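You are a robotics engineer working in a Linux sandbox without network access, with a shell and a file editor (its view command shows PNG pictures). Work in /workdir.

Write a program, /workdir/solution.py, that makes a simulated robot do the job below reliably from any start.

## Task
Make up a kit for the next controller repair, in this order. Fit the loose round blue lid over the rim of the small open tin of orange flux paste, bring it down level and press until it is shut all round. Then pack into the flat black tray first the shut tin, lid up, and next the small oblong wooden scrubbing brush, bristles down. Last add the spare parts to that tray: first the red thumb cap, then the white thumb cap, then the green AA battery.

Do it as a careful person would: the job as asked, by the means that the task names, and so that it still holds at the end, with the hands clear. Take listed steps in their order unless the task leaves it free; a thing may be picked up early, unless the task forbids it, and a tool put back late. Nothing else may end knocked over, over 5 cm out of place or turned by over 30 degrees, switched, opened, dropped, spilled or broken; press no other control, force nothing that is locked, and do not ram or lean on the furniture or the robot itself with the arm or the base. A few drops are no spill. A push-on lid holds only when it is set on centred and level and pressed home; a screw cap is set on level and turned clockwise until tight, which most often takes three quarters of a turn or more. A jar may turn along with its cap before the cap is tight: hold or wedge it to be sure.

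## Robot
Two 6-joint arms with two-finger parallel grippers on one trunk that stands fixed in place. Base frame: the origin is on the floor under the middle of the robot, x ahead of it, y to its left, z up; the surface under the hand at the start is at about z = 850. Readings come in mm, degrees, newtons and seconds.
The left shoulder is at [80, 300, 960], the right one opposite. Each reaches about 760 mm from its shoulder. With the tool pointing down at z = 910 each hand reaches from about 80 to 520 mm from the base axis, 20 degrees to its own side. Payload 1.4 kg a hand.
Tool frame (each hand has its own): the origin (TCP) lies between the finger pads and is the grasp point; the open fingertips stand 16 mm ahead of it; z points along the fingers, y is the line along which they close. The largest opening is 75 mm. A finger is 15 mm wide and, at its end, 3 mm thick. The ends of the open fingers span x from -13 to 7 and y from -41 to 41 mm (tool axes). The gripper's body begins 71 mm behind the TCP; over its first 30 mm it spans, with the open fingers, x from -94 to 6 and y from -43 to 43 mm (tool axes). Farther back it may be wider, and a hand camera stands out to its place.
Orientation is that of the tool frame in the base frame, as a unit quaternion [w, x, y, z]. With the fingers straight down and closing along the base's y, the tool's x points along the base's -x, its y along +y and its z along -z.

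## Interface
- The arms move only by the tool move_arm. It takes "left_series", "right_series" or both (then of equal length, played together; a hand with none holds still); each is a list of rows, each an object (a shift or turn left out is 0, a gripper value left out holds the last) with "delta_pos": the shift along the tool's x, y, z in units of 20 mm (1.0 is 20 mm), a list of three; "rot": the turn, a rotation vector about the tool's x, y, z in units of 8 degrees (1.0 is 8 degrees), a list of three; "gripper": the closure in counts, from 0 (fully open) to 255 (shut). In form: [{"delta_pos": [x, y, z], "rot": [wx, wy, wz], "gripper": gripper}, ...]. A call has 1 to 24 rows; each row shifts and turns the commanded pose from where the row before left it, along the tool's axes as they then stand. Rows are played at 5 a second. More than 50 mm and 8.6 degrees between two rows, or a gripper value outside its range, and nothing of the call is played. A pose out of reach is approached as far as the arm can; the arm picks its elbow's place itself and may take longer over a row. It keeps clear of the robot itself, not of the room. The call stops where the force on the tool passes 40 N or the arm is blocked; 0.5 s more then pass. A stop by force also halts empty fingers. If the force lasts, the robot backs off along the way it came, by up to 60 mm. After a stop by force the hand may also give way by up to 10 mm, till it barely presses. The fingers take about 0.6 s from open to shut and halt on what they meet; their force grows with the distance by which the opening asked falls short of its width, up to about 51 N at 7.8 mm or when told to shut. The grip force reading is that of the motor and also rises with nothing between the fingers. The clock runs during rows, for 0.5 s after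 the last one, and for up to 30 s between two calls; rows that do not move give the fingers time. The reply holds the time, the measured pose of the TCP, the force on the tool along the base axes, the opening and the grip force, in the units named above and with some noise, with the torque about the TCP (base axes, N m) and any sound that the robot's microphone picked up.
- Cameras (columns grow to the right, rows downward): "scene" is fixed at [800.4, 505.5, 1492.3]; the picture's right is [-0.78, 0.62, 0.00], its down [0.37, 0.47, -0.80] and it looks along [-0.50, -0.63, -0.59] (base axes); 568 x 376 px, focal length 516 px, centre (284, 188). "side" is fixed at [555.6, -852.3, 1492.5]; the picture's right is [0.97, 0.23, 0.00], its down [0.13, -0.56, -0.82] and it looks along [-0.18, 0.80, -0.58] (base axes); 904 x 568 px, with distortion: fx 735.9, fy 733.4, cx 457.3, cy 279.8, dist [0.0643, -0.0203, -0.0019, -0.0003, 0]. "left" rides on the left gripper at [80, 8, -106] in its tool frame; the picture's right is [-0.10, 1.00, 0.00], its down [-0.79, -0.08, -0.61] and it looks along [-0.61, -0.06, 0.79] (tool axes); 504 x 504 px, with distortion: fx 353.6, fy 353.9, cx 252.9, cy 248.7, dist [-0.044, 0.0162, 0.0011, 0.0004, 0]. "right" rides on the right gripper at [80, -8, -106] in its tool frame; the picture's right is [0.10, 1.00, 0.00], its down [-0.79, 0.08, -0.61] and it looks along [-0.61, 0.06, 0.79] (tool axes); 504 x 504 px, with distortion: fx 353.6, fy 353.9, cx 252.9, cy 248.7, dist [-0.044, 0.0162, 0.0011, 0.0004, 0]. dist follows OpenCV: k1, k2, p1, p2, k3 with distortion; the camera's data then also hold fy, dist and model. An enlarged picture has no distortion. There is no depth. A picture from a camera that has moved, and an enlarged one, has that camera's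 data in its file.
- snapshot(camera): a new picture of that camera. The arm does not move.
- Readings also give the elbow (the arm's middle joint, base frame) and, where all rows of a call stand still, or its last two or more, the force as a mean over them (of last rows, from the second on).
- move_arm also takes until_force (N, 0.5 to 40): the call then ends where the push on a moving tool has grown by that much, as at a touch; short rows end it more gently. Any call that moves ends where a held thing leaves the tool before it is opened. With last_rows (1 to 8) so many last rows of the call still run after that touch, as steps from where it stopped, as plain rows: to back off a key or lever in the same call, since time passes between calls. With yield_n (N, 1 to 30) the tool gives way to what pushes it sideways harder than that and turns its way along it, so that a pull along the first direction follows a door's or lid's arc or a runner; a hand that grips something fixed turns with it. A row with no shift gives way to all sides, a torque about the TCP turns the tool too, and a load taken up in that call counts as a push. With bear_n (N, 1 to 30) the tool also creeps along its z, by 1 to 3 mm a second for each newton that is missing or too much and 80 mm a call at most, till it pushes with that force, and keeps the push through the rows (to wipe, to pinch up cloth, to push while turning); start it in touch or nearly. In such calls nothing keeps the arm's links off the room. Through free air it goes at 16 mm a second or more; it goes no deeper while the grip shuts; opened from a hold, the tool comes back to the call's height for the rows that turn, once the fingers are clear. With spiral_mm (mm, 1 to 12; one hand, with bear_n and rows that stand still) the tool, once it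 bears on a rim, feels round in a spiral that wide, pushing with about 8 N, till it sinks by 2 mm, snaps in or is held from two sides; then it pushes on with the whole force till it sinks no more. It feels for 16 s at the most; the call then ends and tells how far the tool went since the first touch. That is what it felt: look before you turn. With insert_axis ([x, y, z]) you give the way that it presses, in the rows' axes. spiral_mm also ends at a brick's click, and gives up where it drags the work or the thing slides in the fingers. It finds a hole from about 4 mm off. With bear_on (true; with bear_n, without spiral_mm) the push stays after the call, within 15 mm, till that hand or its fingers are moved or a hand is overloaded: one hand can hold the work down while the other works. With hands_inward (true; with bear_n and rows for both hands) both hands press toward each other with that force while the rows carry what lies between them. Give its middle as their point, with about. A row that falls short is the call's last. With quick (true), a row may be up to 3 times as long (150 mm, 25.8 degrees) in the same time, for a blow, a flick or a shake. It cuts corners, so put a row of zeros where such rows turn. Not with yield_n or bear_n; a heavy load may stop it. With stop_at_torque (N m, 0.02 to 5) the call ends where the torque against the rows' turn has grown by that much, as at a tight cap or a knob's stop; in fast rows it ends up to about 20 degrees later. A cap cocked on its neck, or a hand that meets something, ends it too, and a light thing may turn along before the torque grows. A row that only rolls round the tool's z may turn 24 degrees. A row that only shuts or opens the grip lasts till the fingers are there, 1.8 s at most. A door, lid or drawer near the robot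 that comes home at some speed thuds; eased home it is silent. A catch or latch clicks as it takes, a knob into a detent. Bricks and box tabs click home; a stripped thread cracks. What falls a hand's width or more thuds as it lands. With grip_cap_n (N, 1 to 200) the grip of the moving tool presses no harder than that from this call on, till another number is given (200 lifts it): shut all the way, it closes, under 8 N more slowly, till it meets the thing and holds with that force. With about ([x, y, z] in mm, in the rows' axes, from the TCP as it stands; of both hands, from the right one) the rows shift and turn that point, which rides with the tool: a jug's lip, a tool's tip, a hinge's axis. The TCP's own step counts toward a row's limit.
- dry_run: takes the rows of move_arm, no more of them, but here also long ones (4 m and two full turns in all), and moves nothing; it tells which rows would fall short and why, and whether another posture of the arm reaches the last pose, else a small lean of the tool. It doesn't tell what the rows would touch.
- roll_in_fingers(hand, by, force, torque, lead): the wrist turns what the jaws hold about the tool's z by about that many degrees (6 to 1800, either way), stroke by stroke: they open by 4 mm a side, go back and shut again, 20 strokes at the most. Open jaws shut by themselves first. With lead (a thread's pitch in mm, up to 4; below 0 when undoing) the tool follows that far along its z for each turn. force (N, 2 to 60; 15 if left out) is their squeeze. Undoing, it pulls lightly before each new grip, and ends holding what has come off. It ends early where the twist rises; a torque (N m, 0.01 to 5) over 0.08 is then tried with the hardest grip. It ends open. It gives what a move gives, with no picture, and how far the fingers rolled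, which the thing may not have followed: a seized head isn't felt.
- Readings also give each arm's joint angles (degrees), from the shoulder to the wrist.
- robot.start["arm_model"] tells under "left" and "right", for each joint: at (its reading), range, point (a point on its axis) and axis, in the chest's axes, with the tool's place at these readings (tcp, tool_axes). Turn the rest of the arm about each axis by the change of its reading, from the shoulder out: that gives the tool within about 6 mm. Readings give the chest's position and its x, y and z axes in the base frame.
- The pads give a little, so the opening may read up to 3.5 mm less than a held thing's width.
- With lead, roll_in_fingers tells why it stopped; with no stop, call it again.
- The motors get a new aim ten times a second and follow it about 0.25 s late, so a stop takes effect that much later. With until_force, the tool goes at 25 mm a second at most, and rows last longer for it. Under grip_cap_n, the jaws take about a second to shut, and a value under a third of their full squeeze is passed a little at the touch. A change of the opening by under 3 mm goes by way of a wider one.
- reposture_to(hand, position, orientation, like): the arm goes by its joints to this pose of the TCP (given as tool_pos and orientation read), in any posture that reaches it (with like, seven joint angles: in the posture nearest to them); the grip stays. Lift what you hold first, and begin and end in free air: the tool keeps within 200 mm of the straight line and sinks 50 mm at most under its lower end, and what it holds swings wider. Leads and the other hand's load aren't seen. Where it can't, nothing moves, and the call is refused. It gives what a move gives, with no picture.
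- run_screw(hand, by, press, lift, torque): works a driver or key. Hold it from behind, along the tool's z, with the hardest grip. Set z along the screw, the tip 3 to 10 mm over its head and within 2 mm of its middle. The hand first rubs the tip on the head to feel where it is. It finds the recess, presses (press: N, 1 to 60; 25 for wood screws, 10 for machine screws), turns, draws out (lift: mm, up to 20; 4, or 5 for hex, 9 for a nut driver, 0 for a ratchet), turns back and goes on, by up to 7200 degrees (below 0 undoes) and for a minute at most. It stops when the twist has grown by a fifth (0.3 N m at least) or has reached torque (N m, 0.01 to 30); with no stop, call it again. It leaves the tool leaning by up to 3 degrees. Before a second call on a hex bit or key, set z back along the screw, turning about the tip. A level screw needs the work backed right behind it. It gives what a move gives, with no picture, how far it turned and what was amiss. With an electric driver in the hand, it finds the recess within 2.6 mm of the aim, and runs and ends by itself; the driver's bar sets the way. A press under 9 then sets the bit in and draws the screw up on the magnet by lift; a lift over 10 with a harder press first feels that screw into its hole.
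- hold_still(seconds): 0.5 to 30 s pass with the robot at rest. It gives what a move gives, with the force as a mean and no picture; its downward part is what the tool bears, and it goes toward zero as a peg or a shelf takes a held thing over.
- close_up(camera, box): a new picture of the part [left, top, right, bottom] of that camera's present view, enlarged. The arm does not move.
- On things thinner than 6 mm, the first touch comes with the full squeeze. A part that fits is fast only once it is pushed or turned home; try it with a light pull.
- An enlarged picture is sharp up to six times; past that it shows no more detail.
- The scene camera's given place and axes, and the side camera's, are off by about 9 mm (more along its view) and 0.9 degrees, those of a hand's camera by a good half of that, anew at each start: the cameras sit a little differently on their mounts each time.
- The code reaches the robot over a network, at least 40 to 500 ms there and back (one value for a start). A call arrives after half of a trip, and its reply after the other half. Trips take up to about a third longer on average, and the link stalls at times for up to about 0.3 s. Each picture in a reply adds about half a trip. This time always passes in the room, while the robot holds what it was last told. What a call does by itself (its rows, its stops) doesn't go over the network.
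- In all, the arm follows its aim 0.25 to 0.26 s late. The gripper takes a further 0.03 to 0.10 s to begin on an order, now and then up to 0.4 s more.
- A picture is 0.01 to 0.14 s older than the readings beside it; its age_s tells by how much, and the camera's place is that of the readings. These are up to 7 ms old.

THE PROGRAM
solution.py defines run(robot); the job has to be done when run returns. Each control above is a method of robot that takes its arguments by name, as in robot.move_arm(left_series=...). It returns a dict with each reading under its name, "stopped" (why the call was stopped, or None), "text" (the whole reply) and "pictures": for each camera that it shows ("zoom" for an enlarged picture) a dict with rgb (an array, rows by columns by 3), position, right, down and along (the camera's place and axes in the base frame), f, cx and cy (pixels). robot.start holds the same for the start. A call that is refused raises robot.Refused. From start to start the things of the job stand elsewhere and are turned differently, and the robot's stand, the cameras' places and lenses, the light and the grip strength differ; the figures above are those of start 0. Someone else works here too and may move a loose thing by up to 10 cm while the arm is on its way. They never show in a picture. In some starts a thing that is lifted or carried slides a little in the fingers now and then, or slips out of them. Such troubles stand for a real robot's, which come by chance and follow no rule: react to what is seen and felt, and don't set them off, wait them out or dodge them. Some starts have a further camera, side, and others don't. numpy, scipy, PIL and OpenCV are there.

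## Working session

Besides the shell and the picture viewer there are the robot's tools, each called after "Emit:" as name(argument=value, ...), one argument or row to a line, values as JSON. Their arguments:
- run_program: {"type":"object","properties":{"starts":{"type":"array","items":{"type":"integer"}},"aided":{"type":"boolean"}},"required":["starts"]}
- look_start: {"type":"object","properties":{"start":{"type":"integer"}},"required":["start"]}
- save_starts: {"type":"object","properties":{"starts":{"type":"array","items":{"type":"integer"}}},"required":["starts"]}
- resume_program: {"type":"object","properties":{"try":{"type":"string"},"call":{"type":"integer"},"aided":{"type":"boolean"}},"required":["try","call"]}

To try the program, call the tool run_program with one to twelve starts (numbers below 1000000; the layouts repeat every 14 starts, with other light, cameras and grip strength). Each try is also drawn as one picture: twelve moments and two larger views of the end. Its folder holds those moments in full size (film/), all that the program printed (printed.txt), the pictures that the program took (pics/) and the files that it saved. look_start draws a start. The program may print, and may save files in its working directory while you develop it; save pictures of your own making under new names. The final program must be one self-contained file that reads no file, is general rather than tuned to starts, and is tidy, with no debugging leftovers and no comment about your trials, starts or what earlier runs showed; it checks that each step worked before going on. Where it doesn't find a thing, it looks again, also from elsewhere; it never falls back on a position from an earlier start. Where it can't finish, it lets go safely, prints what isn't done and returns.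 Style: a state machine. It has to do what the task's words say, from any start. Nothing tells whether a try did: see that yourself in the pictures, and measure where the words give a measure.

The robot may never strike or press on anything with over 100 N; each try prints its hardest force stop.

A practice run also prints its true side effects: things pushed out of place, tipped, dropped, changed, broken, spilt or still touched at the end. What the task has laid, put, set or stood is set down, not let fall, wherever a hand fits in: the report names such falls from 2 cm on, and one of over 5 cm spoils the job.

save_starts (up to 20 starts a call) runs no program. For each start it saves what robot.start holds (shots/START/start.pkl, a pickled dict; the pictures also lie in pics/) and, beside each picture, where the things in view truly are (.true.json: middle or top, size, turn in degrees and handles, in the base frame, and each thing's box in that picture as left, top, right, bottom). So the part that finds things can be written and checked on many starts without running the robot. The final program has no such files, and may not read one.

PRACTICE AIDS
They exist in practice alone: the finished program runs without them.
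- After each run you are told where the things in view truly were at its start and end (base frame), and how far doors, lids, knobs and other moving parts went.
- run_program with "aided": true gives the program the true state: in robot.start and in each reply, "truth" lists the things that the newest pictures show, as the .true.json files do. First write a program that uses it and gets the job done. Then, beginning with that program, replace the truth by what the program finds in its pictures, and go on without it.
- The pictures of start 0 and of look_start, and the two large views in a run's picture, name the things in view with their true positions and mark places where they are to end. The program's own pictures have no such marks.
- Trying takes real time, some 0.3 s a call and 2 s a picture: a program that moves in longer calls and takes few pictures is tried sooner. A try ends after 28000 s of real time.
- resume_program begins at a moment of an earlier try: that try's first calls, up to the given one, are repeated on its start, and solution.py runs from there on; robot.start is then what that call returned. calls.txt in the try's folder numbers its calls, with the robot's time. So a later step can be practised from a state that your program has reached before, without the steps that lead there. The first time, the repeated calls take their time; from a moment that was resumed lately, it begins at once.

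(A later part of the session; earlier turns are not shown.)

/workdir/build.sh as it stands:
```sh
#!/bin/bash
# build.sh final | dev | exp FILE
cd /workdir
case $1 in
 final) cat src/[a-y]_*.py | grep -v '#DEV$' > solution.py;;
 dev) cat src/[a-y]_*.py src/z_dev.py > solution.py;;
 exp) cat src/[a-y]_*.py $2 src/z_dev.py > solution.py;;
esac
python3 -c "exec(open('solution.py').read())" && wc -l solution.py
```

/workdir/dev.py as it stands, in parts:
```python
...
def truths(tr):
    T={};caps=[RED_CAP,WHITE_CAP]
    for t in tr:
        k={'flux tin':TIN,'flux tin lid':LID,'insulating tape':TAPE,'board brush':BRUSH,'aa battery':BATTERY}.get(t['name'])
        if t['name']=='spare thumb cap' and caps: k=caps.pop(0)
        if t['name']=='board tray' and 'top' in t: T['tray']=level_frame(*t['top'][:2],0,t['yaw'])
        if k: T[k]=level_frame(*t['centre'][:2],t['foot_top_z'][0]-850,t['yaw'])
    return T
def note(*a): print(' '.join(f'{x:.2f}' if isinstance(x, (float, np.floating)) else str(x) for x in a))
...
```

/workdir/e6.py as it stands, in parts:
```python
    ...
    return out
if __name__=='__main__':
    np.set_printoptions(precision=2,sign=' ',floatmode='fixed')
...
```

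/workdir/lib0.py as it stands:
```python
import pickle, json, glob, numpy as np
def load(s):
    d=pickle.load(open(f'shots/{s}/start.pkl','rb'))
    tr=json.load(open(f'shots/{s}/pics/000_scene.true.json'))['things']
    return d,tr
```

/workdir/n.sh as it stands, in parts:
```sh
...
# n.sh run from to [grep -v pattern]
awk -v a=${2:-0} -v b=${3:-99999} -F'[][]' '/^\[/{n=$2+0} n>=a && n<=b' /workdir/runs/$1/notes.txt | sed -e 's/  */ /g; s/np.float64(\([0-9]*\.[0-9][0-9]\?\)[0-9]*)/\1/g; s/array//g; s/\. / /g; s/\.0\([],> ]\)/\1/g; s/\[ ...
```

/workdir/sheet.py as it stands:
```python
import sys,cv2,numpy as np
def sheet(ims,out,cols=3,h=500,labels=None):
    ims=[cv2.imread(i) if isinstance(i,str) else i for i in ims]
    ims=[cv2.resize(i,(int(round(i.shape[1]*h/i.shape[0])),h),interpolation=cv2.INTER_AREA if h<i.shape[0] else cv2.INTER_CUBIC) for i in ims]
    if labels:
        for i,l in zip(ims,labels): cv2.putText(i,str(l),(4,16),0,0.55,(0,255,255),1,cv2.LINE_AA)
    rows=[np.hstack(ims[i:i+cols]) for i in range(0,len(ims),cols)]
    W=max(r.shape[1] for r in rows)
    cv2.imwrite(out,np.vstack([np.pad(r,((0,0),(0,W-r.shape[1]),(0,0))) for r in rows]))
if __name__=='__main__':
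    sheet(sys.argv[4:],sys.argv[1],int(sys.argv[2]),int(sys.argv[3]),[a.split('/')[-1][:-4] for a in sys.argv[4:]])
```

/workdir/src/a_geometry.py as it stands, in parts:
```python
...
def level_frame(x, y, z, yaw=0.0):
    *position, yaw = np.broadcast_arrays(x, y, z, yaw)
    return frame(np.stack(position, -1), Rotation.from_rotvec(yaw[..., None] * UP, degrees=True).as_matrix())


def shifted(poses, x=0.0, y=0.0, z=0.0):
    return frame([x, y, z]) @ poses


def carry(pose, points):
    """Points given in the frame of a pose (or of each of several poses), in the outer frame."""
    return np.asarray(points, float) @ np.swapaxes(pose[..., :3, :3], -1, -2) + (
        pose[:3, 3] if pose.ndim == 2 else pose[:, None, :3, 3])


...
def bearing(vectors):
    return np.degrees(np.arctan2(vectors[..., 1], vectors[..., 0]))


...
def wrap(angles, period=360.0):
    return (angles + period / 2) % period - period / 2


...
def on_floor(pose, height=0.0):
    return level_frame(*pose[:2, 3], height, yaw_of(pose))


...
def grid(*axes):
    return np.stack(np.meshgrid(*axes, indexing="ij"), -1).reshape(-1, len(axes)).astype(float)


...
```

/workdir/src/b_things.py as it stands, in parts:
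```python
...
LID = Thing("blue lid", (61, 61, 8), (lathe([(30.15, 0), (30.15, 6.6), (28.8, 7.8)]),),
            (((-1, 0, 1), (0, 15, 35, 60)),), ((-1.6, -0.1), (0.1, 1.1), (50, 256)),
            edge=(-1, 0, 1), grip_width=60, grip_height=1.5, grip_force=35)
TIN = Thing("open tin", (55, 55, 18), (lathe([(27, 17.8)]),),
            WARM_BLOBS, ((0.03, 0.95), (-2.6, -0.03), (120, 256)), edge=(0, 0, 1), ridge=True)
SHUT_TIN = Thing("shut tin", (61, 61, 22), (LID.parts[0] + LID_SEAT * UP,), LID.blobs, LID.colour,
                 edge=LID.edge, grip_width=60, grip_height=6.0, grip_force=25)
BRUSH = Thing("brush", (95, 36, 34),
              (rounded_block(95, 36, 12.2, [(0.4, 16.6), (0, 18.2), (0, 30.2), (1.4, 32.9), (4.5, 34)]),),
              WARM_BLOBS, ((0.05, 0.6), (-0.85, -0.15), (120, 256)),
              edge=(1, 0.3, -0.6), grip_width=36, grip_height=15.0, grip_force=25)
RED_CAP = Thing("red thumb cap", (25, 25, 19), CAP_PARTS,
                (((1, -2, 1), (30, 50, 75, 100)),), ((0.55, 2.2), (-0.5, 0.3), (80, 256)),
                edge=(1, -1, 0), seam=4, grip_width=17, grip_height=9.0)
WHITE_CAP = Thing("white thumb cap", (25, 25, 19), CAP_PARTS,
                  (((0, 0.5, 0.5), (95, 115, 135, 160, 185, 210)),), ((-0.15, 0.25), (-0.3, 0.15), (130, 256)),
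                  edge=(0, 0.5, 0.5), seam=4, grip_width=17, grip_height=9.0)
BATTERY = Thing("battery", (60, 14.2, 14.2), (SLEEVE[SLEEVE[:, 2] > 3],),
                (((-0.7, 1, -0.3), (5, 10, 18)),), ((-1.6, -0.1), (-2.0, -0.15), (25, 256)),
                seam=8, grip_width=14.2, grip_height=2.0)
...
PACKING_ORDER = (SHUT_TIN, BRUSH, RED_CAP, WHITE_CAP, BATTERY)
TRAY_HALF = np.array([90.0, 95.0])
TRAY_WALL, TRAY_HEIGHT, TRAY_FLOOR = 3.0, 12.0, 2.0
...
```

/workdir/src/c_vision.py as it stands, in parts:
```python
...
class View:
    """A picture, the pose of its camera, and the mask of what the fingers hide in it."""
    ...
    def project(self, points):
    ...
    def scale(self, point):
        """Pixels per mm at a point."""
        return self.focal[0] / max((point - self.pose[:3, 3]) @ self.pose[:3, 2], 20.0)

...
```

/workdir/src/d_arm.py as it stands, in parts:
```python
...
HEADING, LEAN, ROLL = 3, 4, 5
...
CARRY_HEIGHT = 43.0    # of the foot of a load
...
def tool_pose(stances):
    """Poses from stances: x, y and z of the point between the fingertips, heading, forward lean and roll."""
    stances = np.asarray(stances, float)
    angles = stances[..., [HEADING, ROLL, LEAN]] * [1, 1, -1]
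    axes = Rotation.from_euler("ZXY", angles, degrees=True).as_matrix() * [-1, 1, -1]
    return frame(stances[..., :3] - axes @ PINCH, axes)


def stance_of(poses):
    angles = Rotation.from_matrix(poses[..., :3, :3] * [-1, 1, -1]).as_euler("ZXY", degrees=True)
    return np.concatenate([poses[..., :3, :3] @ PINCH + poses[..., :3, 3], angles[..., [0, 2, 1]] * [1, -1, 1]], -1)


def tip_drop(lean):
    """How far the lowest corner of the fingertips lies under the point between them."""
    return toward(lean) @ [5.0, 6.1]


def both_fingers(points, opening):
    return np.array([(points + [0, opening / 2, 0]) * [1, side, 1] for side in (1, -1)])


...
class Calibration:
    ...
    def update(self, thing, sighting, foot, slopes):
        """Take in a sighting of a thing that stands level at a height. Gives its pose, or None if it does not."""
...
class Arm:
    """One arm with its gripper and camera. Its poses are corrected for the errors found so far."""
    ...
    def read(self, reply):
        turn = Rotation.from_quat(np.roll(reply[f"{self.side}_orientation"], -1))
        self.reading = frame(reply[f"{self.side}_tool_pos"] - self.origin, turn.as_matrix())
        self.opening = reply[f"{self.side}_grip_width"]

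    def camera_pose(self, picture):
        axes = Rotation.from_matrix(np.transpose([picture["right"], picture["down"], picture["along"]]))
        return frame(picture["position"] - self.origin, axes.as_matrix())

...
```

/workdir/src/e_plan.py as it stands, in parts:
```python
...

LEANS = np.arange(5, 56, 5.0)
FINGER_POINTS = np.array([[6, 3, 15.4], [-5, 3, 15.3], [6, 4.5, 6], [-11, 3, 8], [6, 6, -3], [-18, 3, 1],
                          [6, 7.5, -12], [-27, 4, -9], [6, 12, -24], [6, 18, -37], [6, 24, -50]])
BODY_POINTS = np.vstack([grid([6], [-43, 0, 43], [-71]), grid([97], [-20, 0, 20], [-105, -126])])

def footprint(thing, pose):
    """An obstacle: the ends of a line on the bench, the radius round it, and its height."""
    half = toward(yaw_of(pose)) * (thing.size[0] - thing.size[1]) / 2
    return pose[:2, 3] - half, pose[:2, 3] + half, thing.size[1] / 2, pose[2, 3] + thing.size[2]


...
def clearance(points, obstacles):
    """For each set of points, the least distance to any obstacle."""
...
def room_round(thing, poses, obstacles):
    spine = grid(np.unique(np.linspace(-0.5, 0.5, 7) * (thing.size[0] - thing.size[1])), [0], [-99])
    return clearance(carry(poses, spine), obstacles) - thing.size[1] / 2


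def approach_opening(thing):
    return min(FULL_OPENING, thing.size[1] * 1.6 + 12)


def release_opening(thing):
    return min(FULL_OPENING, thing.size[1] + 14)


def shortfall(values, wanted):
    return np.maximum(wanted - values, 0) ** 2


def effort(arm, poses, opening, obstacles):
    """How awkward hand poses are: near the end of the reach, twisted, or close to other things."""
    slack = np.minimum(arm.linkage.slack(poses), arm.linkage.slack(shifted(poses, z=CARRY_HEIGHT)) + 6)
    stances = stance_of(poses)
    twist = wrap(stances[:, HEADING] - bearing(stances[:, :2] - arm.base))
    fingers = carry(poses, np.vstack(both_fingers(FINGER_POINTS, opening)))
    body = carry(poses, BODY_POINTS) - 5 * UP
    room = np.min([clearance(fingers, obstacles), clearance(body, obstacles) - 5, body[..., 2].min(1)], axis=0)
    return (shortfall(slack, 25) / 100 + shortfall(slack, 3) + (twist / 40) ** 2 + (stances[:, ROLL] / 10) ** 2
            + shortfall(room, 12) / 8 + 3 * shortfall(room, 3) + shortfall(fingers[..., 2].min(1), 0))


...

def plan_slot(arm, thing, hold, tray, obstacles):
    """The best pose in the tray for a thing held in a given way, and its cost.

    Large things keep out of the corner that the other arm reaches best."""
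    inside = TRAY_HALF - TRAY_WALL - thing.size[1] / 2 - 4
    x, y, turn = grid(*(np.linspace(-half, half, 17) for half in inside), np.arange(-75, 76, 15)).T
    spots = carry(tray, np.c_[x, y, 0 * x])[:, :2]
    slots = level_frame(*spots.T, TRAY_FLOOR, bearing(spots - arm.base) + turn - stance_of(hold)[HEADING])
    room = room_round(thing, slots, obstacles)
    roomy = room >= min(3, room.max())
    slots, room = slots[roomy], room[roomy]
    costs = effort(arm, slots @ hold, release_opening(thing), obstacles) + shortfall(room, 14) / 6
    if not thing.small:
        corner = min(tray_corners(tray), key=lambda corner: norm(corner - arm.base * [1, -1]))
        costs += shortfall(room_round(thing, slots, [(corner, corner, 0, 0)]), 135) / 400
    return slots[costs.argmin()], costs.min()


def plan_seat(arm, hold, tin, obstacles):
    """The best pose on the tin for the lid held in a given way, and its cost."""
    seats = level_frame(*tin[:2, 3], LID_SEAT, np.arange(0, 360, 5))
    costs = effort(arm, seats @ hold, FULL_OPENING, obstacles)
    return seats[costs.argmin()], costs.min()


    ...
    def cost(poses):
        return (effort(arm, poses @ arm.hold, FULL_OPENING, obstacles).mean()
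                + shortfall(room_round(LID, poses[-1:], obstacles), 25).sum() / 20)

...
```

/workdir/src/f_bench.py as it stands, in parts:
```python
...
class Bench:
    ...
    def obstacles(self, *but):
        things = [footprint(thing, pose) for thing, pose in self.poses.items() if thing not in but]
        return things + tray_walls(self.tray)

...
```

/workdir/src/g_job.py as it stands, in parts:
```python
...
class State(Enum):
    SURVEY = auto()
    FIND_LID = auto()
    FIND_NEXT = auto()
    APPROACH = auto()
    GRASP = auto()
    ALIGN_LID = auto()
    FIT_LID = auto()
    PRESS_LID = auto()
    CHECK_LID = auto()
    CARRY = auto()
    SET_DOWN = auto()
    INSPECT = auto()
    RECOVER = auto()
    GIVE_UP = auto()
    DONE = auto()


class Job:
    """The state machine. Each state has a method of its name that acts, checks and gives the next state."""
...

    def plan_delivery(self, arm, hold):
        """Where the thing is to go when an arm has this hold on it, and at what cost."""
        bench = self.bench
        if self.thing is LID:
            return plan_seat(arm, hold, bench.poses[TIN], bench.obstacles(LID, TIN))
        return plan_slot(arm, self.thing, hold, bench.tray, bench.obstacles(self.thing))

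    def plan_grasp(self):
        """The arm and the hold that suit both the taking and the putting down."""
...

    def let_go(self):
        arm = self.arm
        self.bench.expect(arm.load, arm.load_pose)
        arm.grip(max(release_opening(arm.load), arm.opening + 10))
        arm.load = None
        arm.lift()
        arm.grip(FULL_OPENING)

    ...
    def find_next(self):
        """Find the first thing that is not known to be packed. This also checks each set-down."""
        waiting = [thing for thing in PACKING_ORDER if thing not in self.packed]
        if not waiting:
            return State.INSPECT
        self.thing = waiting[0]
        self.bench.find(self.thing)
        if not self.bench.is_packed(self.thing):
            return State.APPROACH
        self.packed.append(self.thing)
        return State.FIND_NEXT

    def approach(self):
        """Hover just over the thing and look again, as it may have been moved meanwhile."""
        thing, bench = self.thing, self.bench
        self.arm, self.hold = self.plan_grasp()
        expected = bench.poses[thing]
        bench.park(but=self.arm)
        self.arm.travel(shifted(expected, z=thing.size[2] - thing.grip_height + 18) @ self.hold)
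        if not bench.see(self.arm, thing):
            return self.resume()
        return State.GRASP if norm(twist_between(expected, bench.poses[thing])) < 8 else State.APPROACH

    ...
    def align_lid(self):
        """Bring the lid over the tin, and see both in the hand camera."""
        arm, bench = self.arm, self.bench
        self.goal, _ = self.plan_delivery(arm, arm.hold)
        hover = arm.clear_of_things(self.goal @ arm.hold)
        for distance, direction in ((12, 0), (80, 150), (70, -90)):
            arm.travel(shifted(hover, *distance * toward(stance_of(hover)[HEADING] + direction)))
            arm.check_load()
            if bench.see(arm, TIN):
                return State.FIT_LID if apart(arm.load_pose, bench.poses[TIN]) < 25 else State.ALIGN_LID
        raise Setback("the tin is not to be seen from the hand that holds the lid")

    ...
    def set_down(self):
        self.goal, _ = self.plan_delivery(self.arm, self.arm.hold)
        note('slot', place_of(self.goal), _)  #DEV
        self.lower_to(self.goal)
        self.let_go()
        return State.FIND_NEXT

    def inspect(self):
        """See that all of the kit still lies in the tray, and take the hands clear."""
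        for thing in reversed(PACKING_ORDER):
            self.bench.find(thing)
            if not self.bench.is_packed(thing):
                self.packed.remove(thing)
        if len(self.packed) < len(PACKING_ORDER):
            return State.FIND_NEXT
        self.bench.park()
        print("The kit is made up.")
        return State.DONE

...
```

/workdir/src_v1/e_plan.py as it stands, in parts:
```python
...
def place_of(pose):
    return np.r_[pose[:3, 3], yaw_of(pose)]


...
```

```bash
cd /workdir; cat > e9.py <<'E'
from dev import *
import dev,json,time
class R:
    Refused=KeyError
    def __init__(s,st): s.start=st
dev.note=lambda *a:None
ims=[]
for s in range(14):
    st,_=load(s); T={}
    for f in glob.glob(f'shots/{s}/pics/000_*.true.json'):
        tr=json.load(open(f))['things']
        t=truths(tr)
        if sum(x['name']=='spare thumb cap' for x in tr)<2: t.pop(RED_CAP,None)
        T.update(t)
    job=Job(R(st)); b=job.bench; b.tray=T.pop('tray'); b.poses=T
    im=np.full((420,300,3),255,np.uint8); f=lambda p:(int((p[0]-250)/2),int((260-p[1])/2+40))
    def dr(o,c): cv2.line(im,f(o[0]),f(o[1]),c,max(1,int(o[2])))
    for o in b.obstacles(): dr(o,(170,170,170))
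    out=[];t0=time.time()
    for thing in (LID,*PACKING_ORDER):
        if thing not in T: out.append('MISSING '+thing.name); continue
        job.thing=thing
        rec=[]; dev.note=lambda *a:rec.append(a)
        arm,hold=job.plan_grasp(); goal,c=job.plan_delivery(arm,hold)
        out.append(f"{thing.name[:3]} {arm.side[0]}{stance_of(hold)[LEAN]:.0f} {rec[0][1]:.0f}/{c:.0f}")
        for pose,op in ((T[thing],approach_opening(thing)),(goal,release_opening(thing))):
            for p in carry(pose@hold,np.vstack(both_fingers(FINGER_POINTS[:6],op))): cv2.circle(im,f(p),1,(0,0,0),-1)
        if thing is LID: T[SHUT_TIN]=on_floor(goal); del T[LID],T[TIN]
        else: T[thing]=goal; dr(footprint(thing,goal),{SHUT_TIN:(255,0,0),BRUSH:(0,160,255),RED_CAP:(0,0,255),WHITE_CAP:(255,0,255),BATTERY:(0,160,0)}[thing])
    print(s,' | '.join(out),round(time.time()-t0,1)); ims.append(im)
sheet(ims,'v/a.png',7,400,[str(i) for i in range(14)])
E
python3 e9.py
```

```text
0 MISSING blue lid | MISSING shut tin | bru r25 2/0 | red l25 2/0 | whi r25 2/0 | bat r35 3/0 0.9
1 blu r20 2/0 | shu r35 3/1 | bru r50 16/5 | red r35 3/0 | whi r25 2/0 | bat r45 18/12 1.2
2 MISSING blue lid | MISSING shut tin | bru r30 2/0 | red l20 2/0 | whi l25 2/0 | bat l30 3/0 0.6
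3 blu r25 2/0 | shu r30 2/0 | bru r45 10/4 | red l25 2/0 | whi r20 2/0 | bat r25 2/0 1.1
4 MISSING blue lid | MISSING shut tin | bru r45 7/0 | red l30 2/0 | whi r30 2/0 | bat r35 3/0 0.9
5 MISSING blue lid | MISSING shut tin | bru r45 7/0 | red l30 3/0 | whi l35 3/0 | bat l40 4/0 0.8
6 blu r25 2/0 | shu r30 2/0 | bru r50 23/3 | red l20 2/0 | whi l25 2/0 | bat r30 9/4 0.9
7 blu r25 2/0 | shu r40 5/1 | bru r45 26/14 | red l45 6/0 | whi l30 7/5 | bat l45 16/8 1.6
8 blu r20 2/0 | shu r35 3/1 | bru r50 50/5 | red l35 3/0 | whi r25 2/0 | bat r35 3/1 1.0
9 blu r20 2/0 | shu r40 4/0 | bru r50 19/7 | red r40 4/0 | whi r25 2/0 | bat r35 4/0 1.4
10 blu r25 2/0 | shu r40 4/0 | bru r45 12/6 | red l35 3/0 | whi r30 2/0 | bat r35 7/1 1.4
11 blu r25 2/0 | shu r40 4/0 | bru r45 18/11 | red l30 2/0 | whi r25 2/0 | bat l40 9/5 1.4
12 blu r25 2/0 | shu r40 5/1 | bru r45 21/14 | red l35 7/4 | whi r50 11/1 | bat l50 30/13 1.6
13 MISSING blue lid | MISSING shut tin | bru r50 20/0 | red l30 2/0 | whi r30 2/0 | bat l40 5/0 0.8
```

View /workdir/v/a.png

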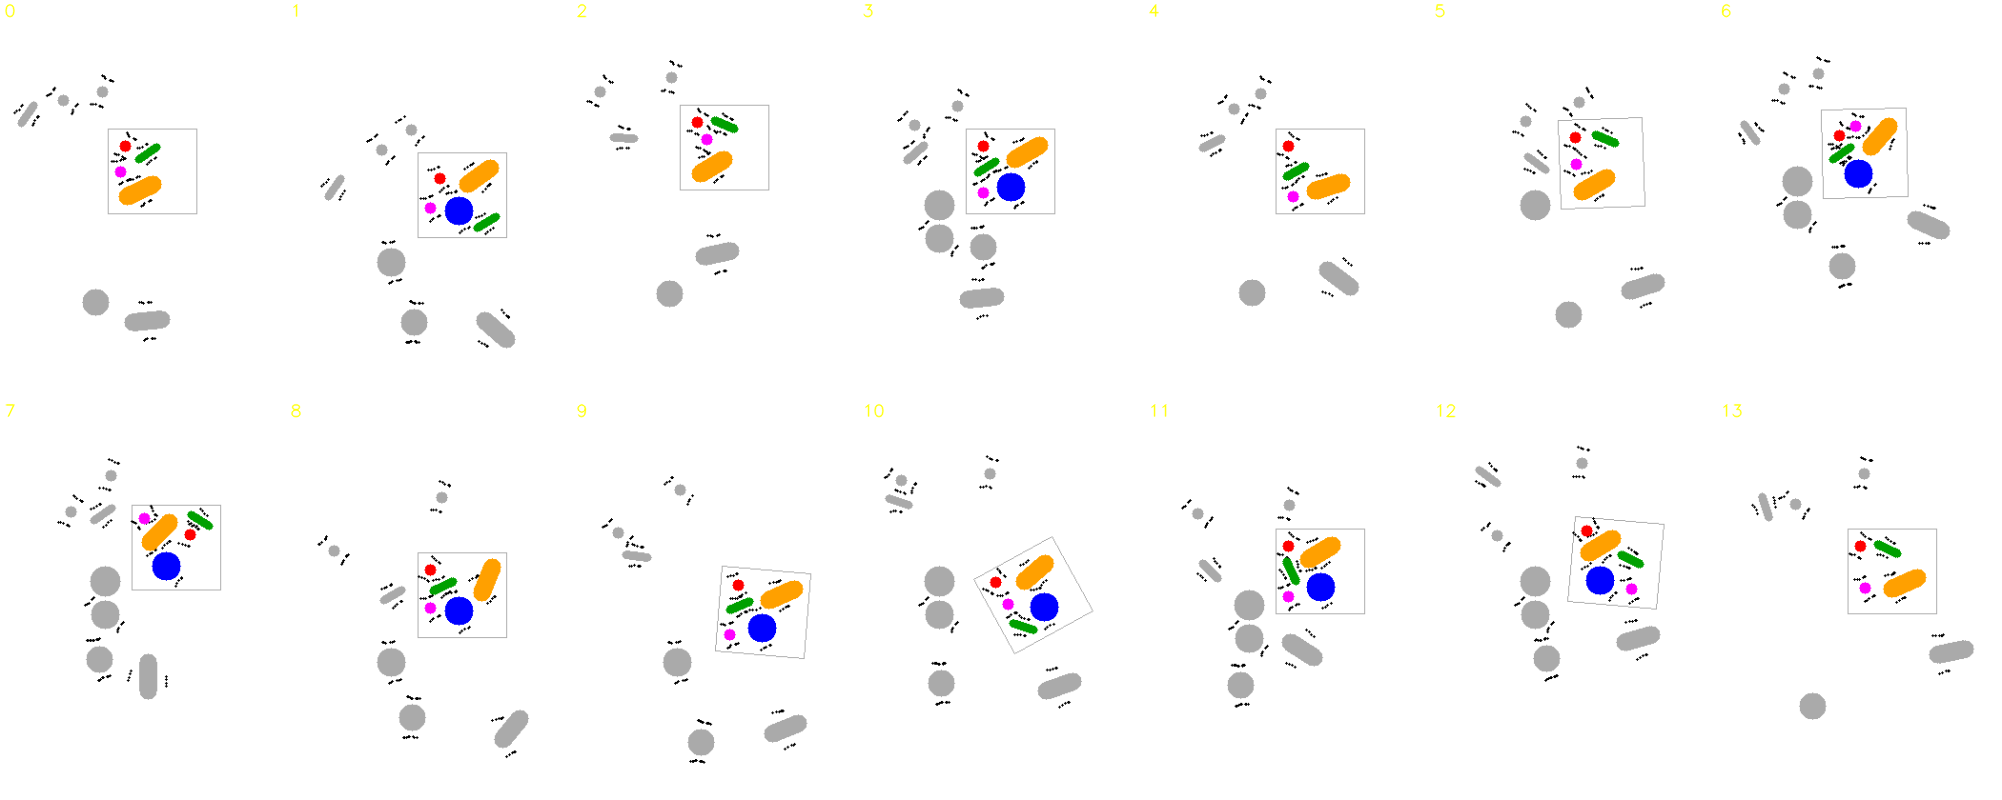

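```bash
cd /workdir; cat > e10.py <<'E'
from dev import *
import dev,json,time,inspect
class R:
    Refused=KeyError
    def __init__(s,st): s.start=st
src=open('src/e_plan.py').read()
LAY=[]
for s in range(14):
    st,_=load(s); T={}
    for f in glob.glob(f'shots/{s}/pics/000_*.true.json'):
        tr=json.load(open(f))['things']; t=truths(tr)
        if sum(x['name']=='spare thumb cap' for x in tr)<2: t.pop(RED_CAP,None)
        T.update(t)
    T[SHUT_TIN]=T.pop(TIN); T.pop(LID,None); LAY.append((st,T))
def trial(rule,draw=False):
    a=src.index('def plan_slot');b=src.index('def plan_seat'); code=src[a:b]
    if rule: code=code[:code.index('        costs += shortfall(room_round')]+'        costs += '+rule+'\n'+code[code.index('    return slots[costs'):]
    exec(code,dev.__dict__)
    ims=[];tot=[];le=[]
    for st,T0 in LAY:
        T=dict(T0); job=Job(R(st)); b=job.bench; b.tray=T.pop('tray'); b.poses=T
        im=np.full((420,300,3),255,np.uint8); f=lambda p:(int((p[0]-250)/2),int((260-p[1])/2+40))
        def dr(o,c): cv2.line(im,f(o[0]),f(o[1]),c,max(1,int(o[2])))
        for o in b.obstacles(): dr(o,(170,170,170))
        c=0;l=[]
        for thing in PACKING_ORDER:
            job.thing=thing; dev.note=lambda *a:None
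            arm,hold=job.plan_grasp(); goal,_=job.plan_delivery(arm,hold); lean=stance_of(hold)[LEAN]; ob=b.obstacles(thing)
            c+=effort(arm,goal[None]@hold,release_opening(thing),ob)[0]+shortfall(room_round(thing,goal[None],ob),14)[0]/6+((lean-20)/14)**2+shortfall(-lean,-40)/25; l.append(lean)
            for pose,op in ((T[thing],approach_opening(thing)),(goal,release_opening(thing))):
                for p in carry(pose@hold,np.vstack(both_fingers(FINGER_POINTS[:6],op))): cv2.circle(im,f(p),1,(0,0,0),-1)
            T[thing]=goal; dr(footprint(thing,goal),{SHUT_TIN:(255,0,0),BRUSH:(0,160,255),RED_CAP:(0,0,255),WHITE_CAP:(255,0,255),BATTERY:(0,160,0)}[thing])
        cv2.putText(im,' '.join(f'{x:.0f}' for x in l),(40,30),0,.6,(0,0,0),1,cv2.LINE_AA)
        ims.append(im); tot.append(c); le.append(l)
    print(rule,'\n  ',np.round(tot).astype(int),round(np.mean(tot),1),np.mean(le,0),np.max(le,0))
    if draw: sheet(ims,'v/a.png',7,400,[str(i) for i in range(14)])
if __name__=='__main__':
    K='room_round(thing, slots, [(corner, corner, 0, 0)])'; D='norm(slots[:, :2, 3] - arm.base, axis=1)'
    for r in ('0',f'shortfall({K},90)/200',f'shortfall({K},90)/200+{D}/20',f'shortfall({K},110)/300+{D}/15',f'(250-{K})/25',f'(250-{K})/10',f'shortfall({K},90)/200+(100-norm(slots[:,:2,3]-tray[:2,3],axis=1))/8'): trial(r)
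E
python3 e10.py
```

```text
0 
   [ 8 15  5  6 11 25 12 26 21 45 14 11 59 26] 20.3 [31.4 44.6 33.6 35.4 42.9] [40. 50. 50. 50. 50.]
shortfall(room_round(thing, slots, [(corner, corner, 0, 0)]),90)/200 
   [ 7 17  6  7 18 17 14 20 18 23 24 18 59 34] 20.0 [31.4 45.7 30.7 37.1 43.6] [40. 50. 50. 50. 50.]
shortfall(room_round(thing, slots, [(corner, corner, 0, 0)]),90)/200+norm(slots[:, :2, 3] - arm.base, axis=1)/20 
   [ 7 21 16  8 22 20 14 20 18 23 23 21 52 31] 21.0 [31.4 45.4 30.  38.9 43.6] [40. 50. 40. 45. 50.]
shortfall(room_round(thing, slots, [(corner, corner, 0, 0)]),110)/300+norm(slots[:, :2, 3] - arm.base, axis=1)/15 
   [ 9 28  7  9 23 19 12 20 18 29 23 24 40 17] 19.9 [31.4 46.4 29.6 36.1 41.8] [40. 50. 40. 40. 45.]
(250-room_round(thing, slots, [(corner, corner, 0, 0)]))/25 
   [ 9 26 14 15 50 25 18 32 20 20 23 32 44 18] 24.7 [33.6 43.2 35.  38.9 45.7] [40. 50. 45. 50. 50.]
(250-room_round(thing, slots, [(corner, corner, 0, 0)]))/10 
   [ 8 22 10  8 39 35 19 14 22 53 10 31 44 15] 23.7 [40.4 41.8 31.1 33.9 41.8] [45. 50. 40. 50. 50.]
shortfall(room_round(thing, slots, [(corner, corner, 0, 0)]),90)/200+(100-norm(slots[:,:2,3]-tray[:2,3],axis=1))/8 
   [ 7 19 16  8 23 19 12 33 15 23 16 19 46 18] 19.6 [31.4 45.7 32.1 38.9 43.2] [40. 50. 50. 45. 50.]
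```

```bash
cd /workdir; cat > e11.py <<'E'
from dev import *
class R:
    def __init__(s,st): s.start=st
ims=[]
for s,cam,side in ((0,'side','left'),(0,'side','right'),(0,'scene','left'),(3,'side','left'),(3,'side','right'),(3,'scene','left')):
    st,_=load(s); arm=Arm(R(st),side); p=st['pictures'][cam]; v=View(p,arm.camera_pose(p))
    P=v.project(carry(arm.pose,np.vstack([BODY_POINTS,*both_fingers(FINGER_POINTS,75),arm.stated_mount[:3,3]])))
    c=v.project(carry(arm.pose,[10,0,-70])); h=115*v.scale(arm.pose[:3,3]); k=250/h
    M=np.array([[k,0,250-k*c[0]],[0,k,250-k*c[1]]]); im=cv2.warpAffine(np.uint8(255*(p['rgb'][...,::-1]/255.)**.55),M,(500,500),flags=cv2.INTER_CUBIC)
    for i,q in enumerate(P): cv2.circle(im,tuple((M@np.r_[q,1]).astype(int).tolist()),3,(0,0,255) if i==len(P)-1 else (0,255,0),-1)
    ims.append(im)
sheet(ims,'v/a.png',3,480)
E
python3 e11.py
```

```text
(no output)
```

View /workdir/v/a.png

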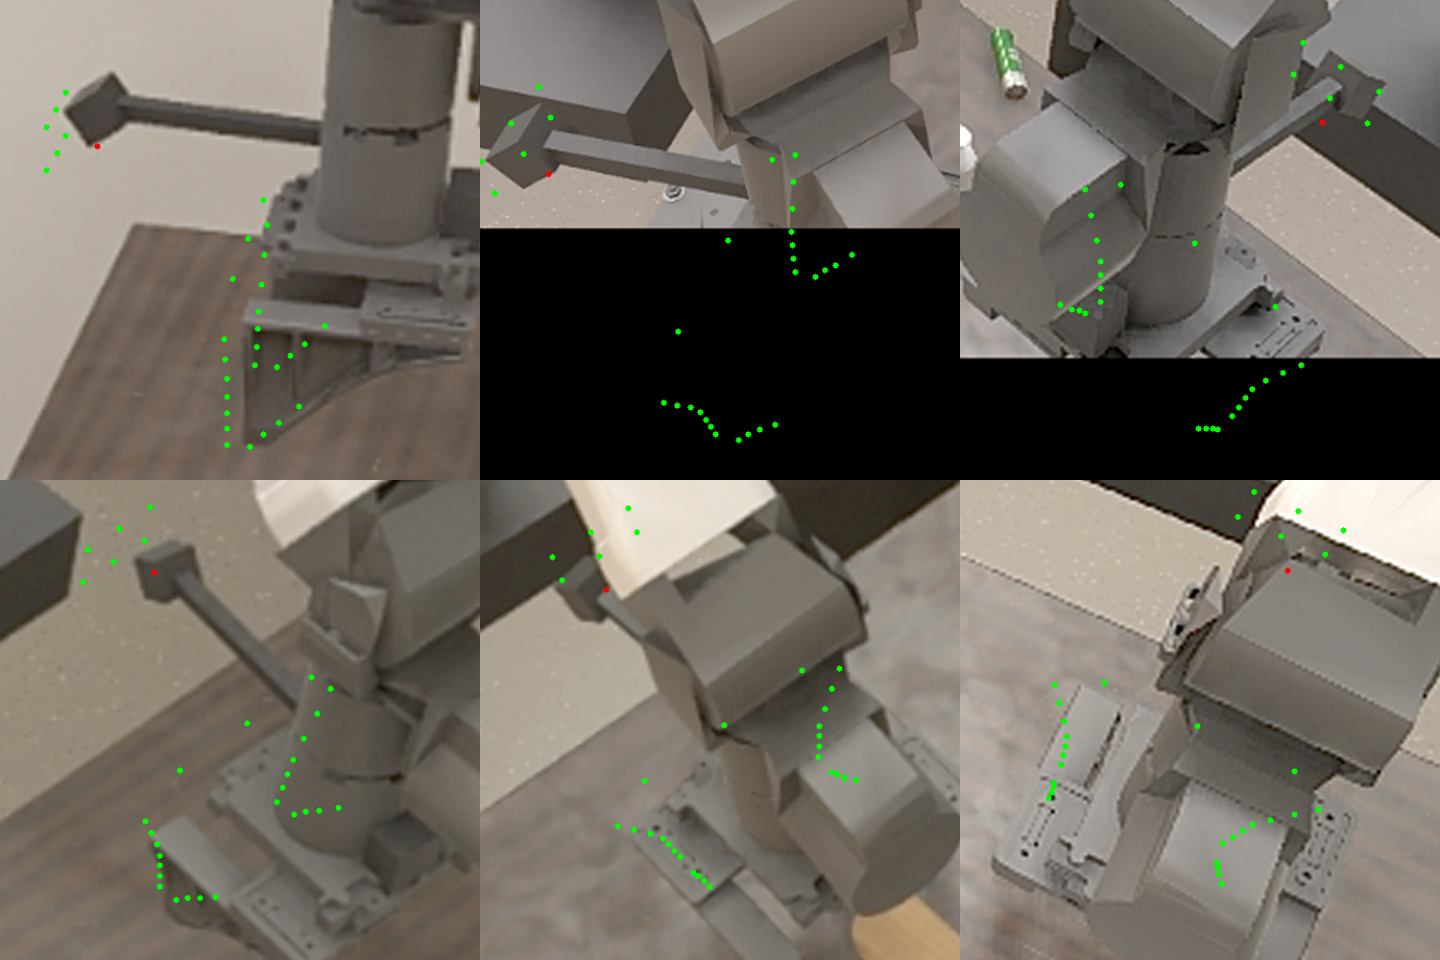

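```bash
cd /workdir; python3 - <<'E'
f='src/e_plan.py'; s=open(f).read()
a=s.index('def effort(');b=s.index('def plan_seat')
s=s[:a]+'''def crowding(hands, opening, obstacles):
    """The cost of hand poses for coming close to other things."""
    fingers = carry(hands, np.vstack(both_fingers(FINGER_POINTS, opening)))
    room = np.minimum(clearance(fingers, obstacles), clearance(carry(hands, BODY_POINTS), obstacles) - 10)
    return shortfall(room, 12) / 8 + 3 * shortfall(room, 3)


def effort(arm, hands, opening, obstacles):
    """How awkward hand poses are: near the end of the reach, twisted, close to the bench or crowded."""
    slack = np.minimum(arm.linkage.slack(hands), arm.linkage.slack(shifted(hands, z=CARRY_HEIGHT)) + 6)
    stances = stance_of(hands)
    twist = wrap(stances[:, HEADING] - bearing(stances[:, :2] - arm.base))
    tips = carry(hands, np.vstack(both_fingers(FINGER_POINTS[:2], opening)))
    return (shortfall(slack, 25) / 100 + shortfall(slack, 3) + (twist / 40) ** 2 + (stances[:, ROLL] / 10) ** 2
            + shortfall(carry(hands, BODY_POINTS)[..., 2].min(1), 20) / 6 + shortfall(tips[..., 2].min(1), 0)
            + crowding(hands, opening, obstacles))


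def possible_holds(thing):
    """Holds on a thing, the lean of each, and how much less secure each is than the best."""
    if thing.oblong:
        shifts = np.linspace(-1, 1, 7) * (thing.size[0] / 2 - 20)
        shift, skew, end, lean = grid(shifts, np.arange(-30, 31, 5), [0, 180], LEANS).T
    else:
        shift, skew, end, lean = grid([0], [0], np.arange(0, 360, 5), LEANS).T
    holds = tool_pose(np.c_[shift, 0 * shift, thing.grip_height + tip_drop(lean), end + skew, lean, 0 * lean])
    return holds, lean, (shift / 8) ** 2 + (skew / 6) ** 2 + ((lean - 20) / 14) ** 2 + shortfall(-lean, -40) / 25


@dataclass
class Grasp:
    arm: Arm
    hold: np.ndarray
    cost: float = 0.0


def plan_grasps(arms, thing, pose, obstacles):
    """For each arm and lean the best way to take a thing, unless it is much worse than another."""
    holds, leans, risks = possible_holds(thing)
    grasps = []
    for arm in arms:
        turns_first = norm((stance_of(pose @ holds) - stance_of(arm.pose))[:, 3:], axis=1) > 4
        costs = risks + effort(arm, pose @ holds, approach_opening(thing), obstacles) + 1.5 * turns_first
        choices = (np.where(leans == lean, costs, np.inf).argmin() for lean in LEANS)
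        grasps += [Grasp(arm, holds[choice], costs[choice]) for choice in choices]
    return [grasp for grasp in grasps if grasp.cost < min(other.cost for other in grasps) + 40]


class Slots:
    """The ways to put a thing in the tray: for each a grasp, a pose and a cost."""

    def __init__(self, thing, grasps, tray, obstacles):
        self.thing = thing
        inside = TRAY_HALF - TRAY_WALL - thing.size[1] / 2 - 7
        x, y, turn = grid(*(np.linspace(-half, half, 15) for half in inside), np.arange(-75, 76, 15)).T
        spots = carry(tray, np.c_[x, y, 0 * x])[:, :2]
        poses, costs = [], []
        for grasp in grasps:
            yaws = bearing(spots - grasp.arm.base) + turn - stance_of(grasp.hold)[HEADING]
            poses.append(level_frame(*spots.T, TRAY_FLOOR, yaws))
            costs.append(grasp.cost + self.tightness(poses[-1], obstacles)
                         + effort(grasp.arm, poses[-1] @ grasp.hold, release_opening(thing), obstacles))
        which, where = np.nonzero(np.array(costs) < np.min(costs) + 12)
        self.grasps = [grasps[index] for index in which]
        self.poses, self.costs = np.array(poses)[which, where], np.array(costs)[which, where]
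        self.hands = self.poses @ np.array([grasp.hold for grasp in self.grasps])
        self.regions = (np.round(x / 30) + 100 * np.round(y / 30))[where]

    def tightness(self, poses, obstacles):
        room = room_round(self.thing, poses, obstacles)
        return shortfall(room, 14) / 6 + 10 * shortfall(room, 4)

    def best_beside(self, obstacles):
        """The cheapest way, as index and cost, for each region of the tray when more things lie in it."""
        costs = (self.costs + self.tightness(self.poses, obstacles)
                 + crowding(self.hands, release_opening(self.thing), obstacles))
        order = costs.argsort()
        return [(index, costs[index]) for index in order[np.unique(self.regions[order], return_index=True)[1]]]


def plan_packing(queue):
    """The grasp and the pose in the tray for the first of a queue of Slots that leave room for the others."""
    beam = [(0.0, [])]
    for slots in queue:
        grown = []
        for total, picks in beam:
            laid = [footprint(earlier.thing, earlier.poses[pick]) for earlier, pick in zip(queue, picks)]
            grown += [(total + cost, picks + [pick]) for pick, cost in slots.best_beside(laid)]
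        beam = sorted(grown)[:30]
    note('plan', beam[0][0], [(q.grasps[i].arm.side, round(stance_of(q.grasps[i].hold)[LEAN]), round(q.costs[i])) for q, i in zip(queue, beam[0][1])], stance_of(queue[0].grasps[beam[0][1][0]].hold))  #DEV
    pick = beam[0][1][0]
    return queue[0].grasps[pick], queue[0].poses[pick]


'''+s[b:]
s=s.replace("grid([97], [-20, 0, 20], [-105, -126])])","grid([91], [-20, 20], [-101]), grid([103], [-20, 20], [-117])])")
s=s.replace("LEANS = np.arange(5, 56, 5.0)","LEANS = np.arange(10, 56, 5.0)")
open(f,'w').write(s)
f='src/g_job.py'; s=open(f).read()
a=s.index('    def plan_delivery(');b=s.index('    def let_go')
s=s[:a]+'''    def waiting(self):
        return [thing for thing in PACKING_ORDER if thing not in self.packed]

    def grasps_on(self, thing):
        if self.arm.load is thing:
            return [Grasp(self.arm, self.arm.hold)]
        return plan_grasps(self.bench.arms, thing, self.bench.poses[thing], self.bench.obstacles(thing))

    def plan(self):
        """The grasp on the present thing and the pose that it is to go to, chosen to suit each other."""
        bench = self.bench
        if self.thing is LID:
            options = [(grasp, *plan_seat(grasp.arm, grasp.hold, bench.poses[TIN], bench.obstacles(LID, TIN)))
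                       for grasp in self.grasps_on(LID)]
            return min(options, key=lambda option: option[0].cost + option[2])[:2]
        things = [thing for thing in self.waiting() if thing in bench.poses]
        return plan_packing([Slots(thing, self.grasps_on(thing), bench.tray, bench.obstacles(*things[:rank + 1]))
                             for rank, thing in enumerate(things)])

'''+s[b:]
s=s.replace('''        waiting = [thing for thing in PACKING_ORDER if thing not in self.packed]
        if not waiting:
            return State.INSPECT
        self.thing = waiting[0]''','''        if not self.waiting():
            return State.INSPECT
        self.thing = self.waiting()[0]''')
s=s.replace('''        self.arm, self.hold = self.plan_grasp()
''','''        grasp, _ = self.plan()
        self.arm, self.hold = grasp.arm, grasp.hold
''')
s=s.replace("self.goal, _ = self.plan_delivery(arm, arm.hold)","_, self.goal = self.plan()")
s=s.replace('''        self.goal, _ = self.plan_delivery(self.arm, self.arm.hold)
        note('slot', place_of(self.goal), _)  #DEV''','''        _, self.goal = self.plan()
        note('slot', place_of(self.goal))  #DEV''')
s=s.replace("if len(self.packed) < len(PACKING_ORDER):","if self.waiting():")
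s=s.replace('for thing in PACKING_ORDER if thing not in self.packed]\n        print','for thing in self.waiting()]\n        print')
open(f,'w').write(s)
s=open('e10.py').read()
a=s.index("    a=src.index('def plan_slot')");b=s.index("    ims=[];tot")
s=s[:a]+s[b:]
s=s.replace("arm,hold=job.plan_grasp(); goal,_=job.plan_delivery(arm,hold);","t0=time.time(); g,goal=job.plan(); TM.append(time.time()-t0); arm,hold=g.arm,g.hold; job.packed.append(thing);").replace("LAY=[]","LAY=[];TM=[]")
s=s[:s.index("    K='room")]+"    trial('',True); print(np.reshape(TM,(-1,5)).mean(0))\n"
open('e10.py','w').write(s)
E
python3 e10.py
```

```text
 
   [ 5 12  5  5 17 10 12 16 15 20 16 13 22 16] 13.1 [34.3 43.9 30.7 31.8 38.9] [45. 50. 45. 40. 45.]
[3.5 2.1 1.6 1.2 0.7]
```

View /workdir/v/a.png

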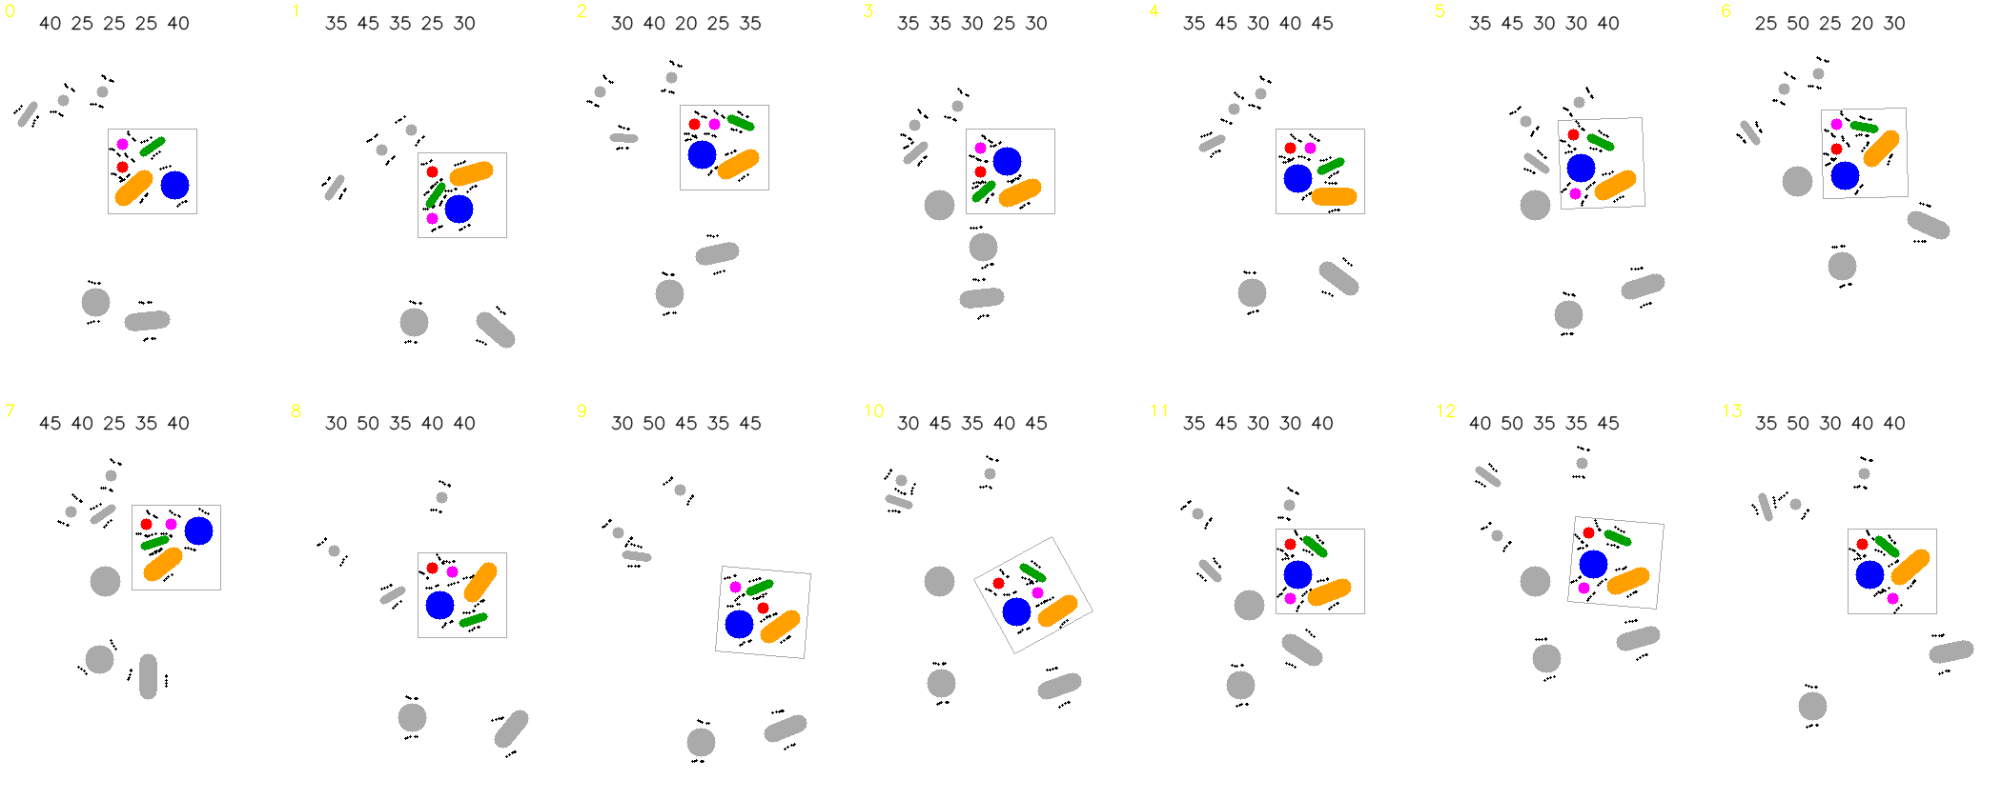

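```bash
cd /workdir; ./build.sh dev; cat > sm.py <<'E'
# sm.py RUNPREFIX : compact summary
import sys,glob,re,os
AB={'SURVEY':'S','FIND_LID':'F','FIND_NEXT':'f','APPROACH':'a','GRASP':'G','ALIGN_LID':'l','FIT_LID':'H','PRESS_LID':'P','CHECK_LID':'K','CARRY':'c','SET_DOWN':'D ','INSPECT':'I','RECOVER':'!','GIVE_UP':'GIVEUP'}
for d in sorted(glob.glob(f'/workdir/runs/{sys.argv[1]}*'),key=lambda d:(d.split('_start')[0],int(d.split('start')[1]))):
    if not os.path.exists(d+'/notes.txt'): continue
    L=open(d+'/notes.txt').read().split('\n')
    print(os.path.basename(d),''.join(AB.get(l.split()[2],l.split()[2]) for l in L if '] == ' in l),'|',' / '.join(open(d+'/printed.txt').read().strip().split('\n')[-2:])[:150])
    ev=[re.sub(r' +',' ',re.sub(r'<.*','',l))[:110] for l in L if re.search('SETBACK|NOT SEEN|ASKEW|TOPPLED|REFUSED|TEXT|Error|failed',l) and 'heard: snap' not in l]
    for e in ev[:int(os.environ.get('N',6))]: print('     ',e)
    if len(ev)>6: print('      ...',len(ev))
E
```

```text
1384 solution.py
```

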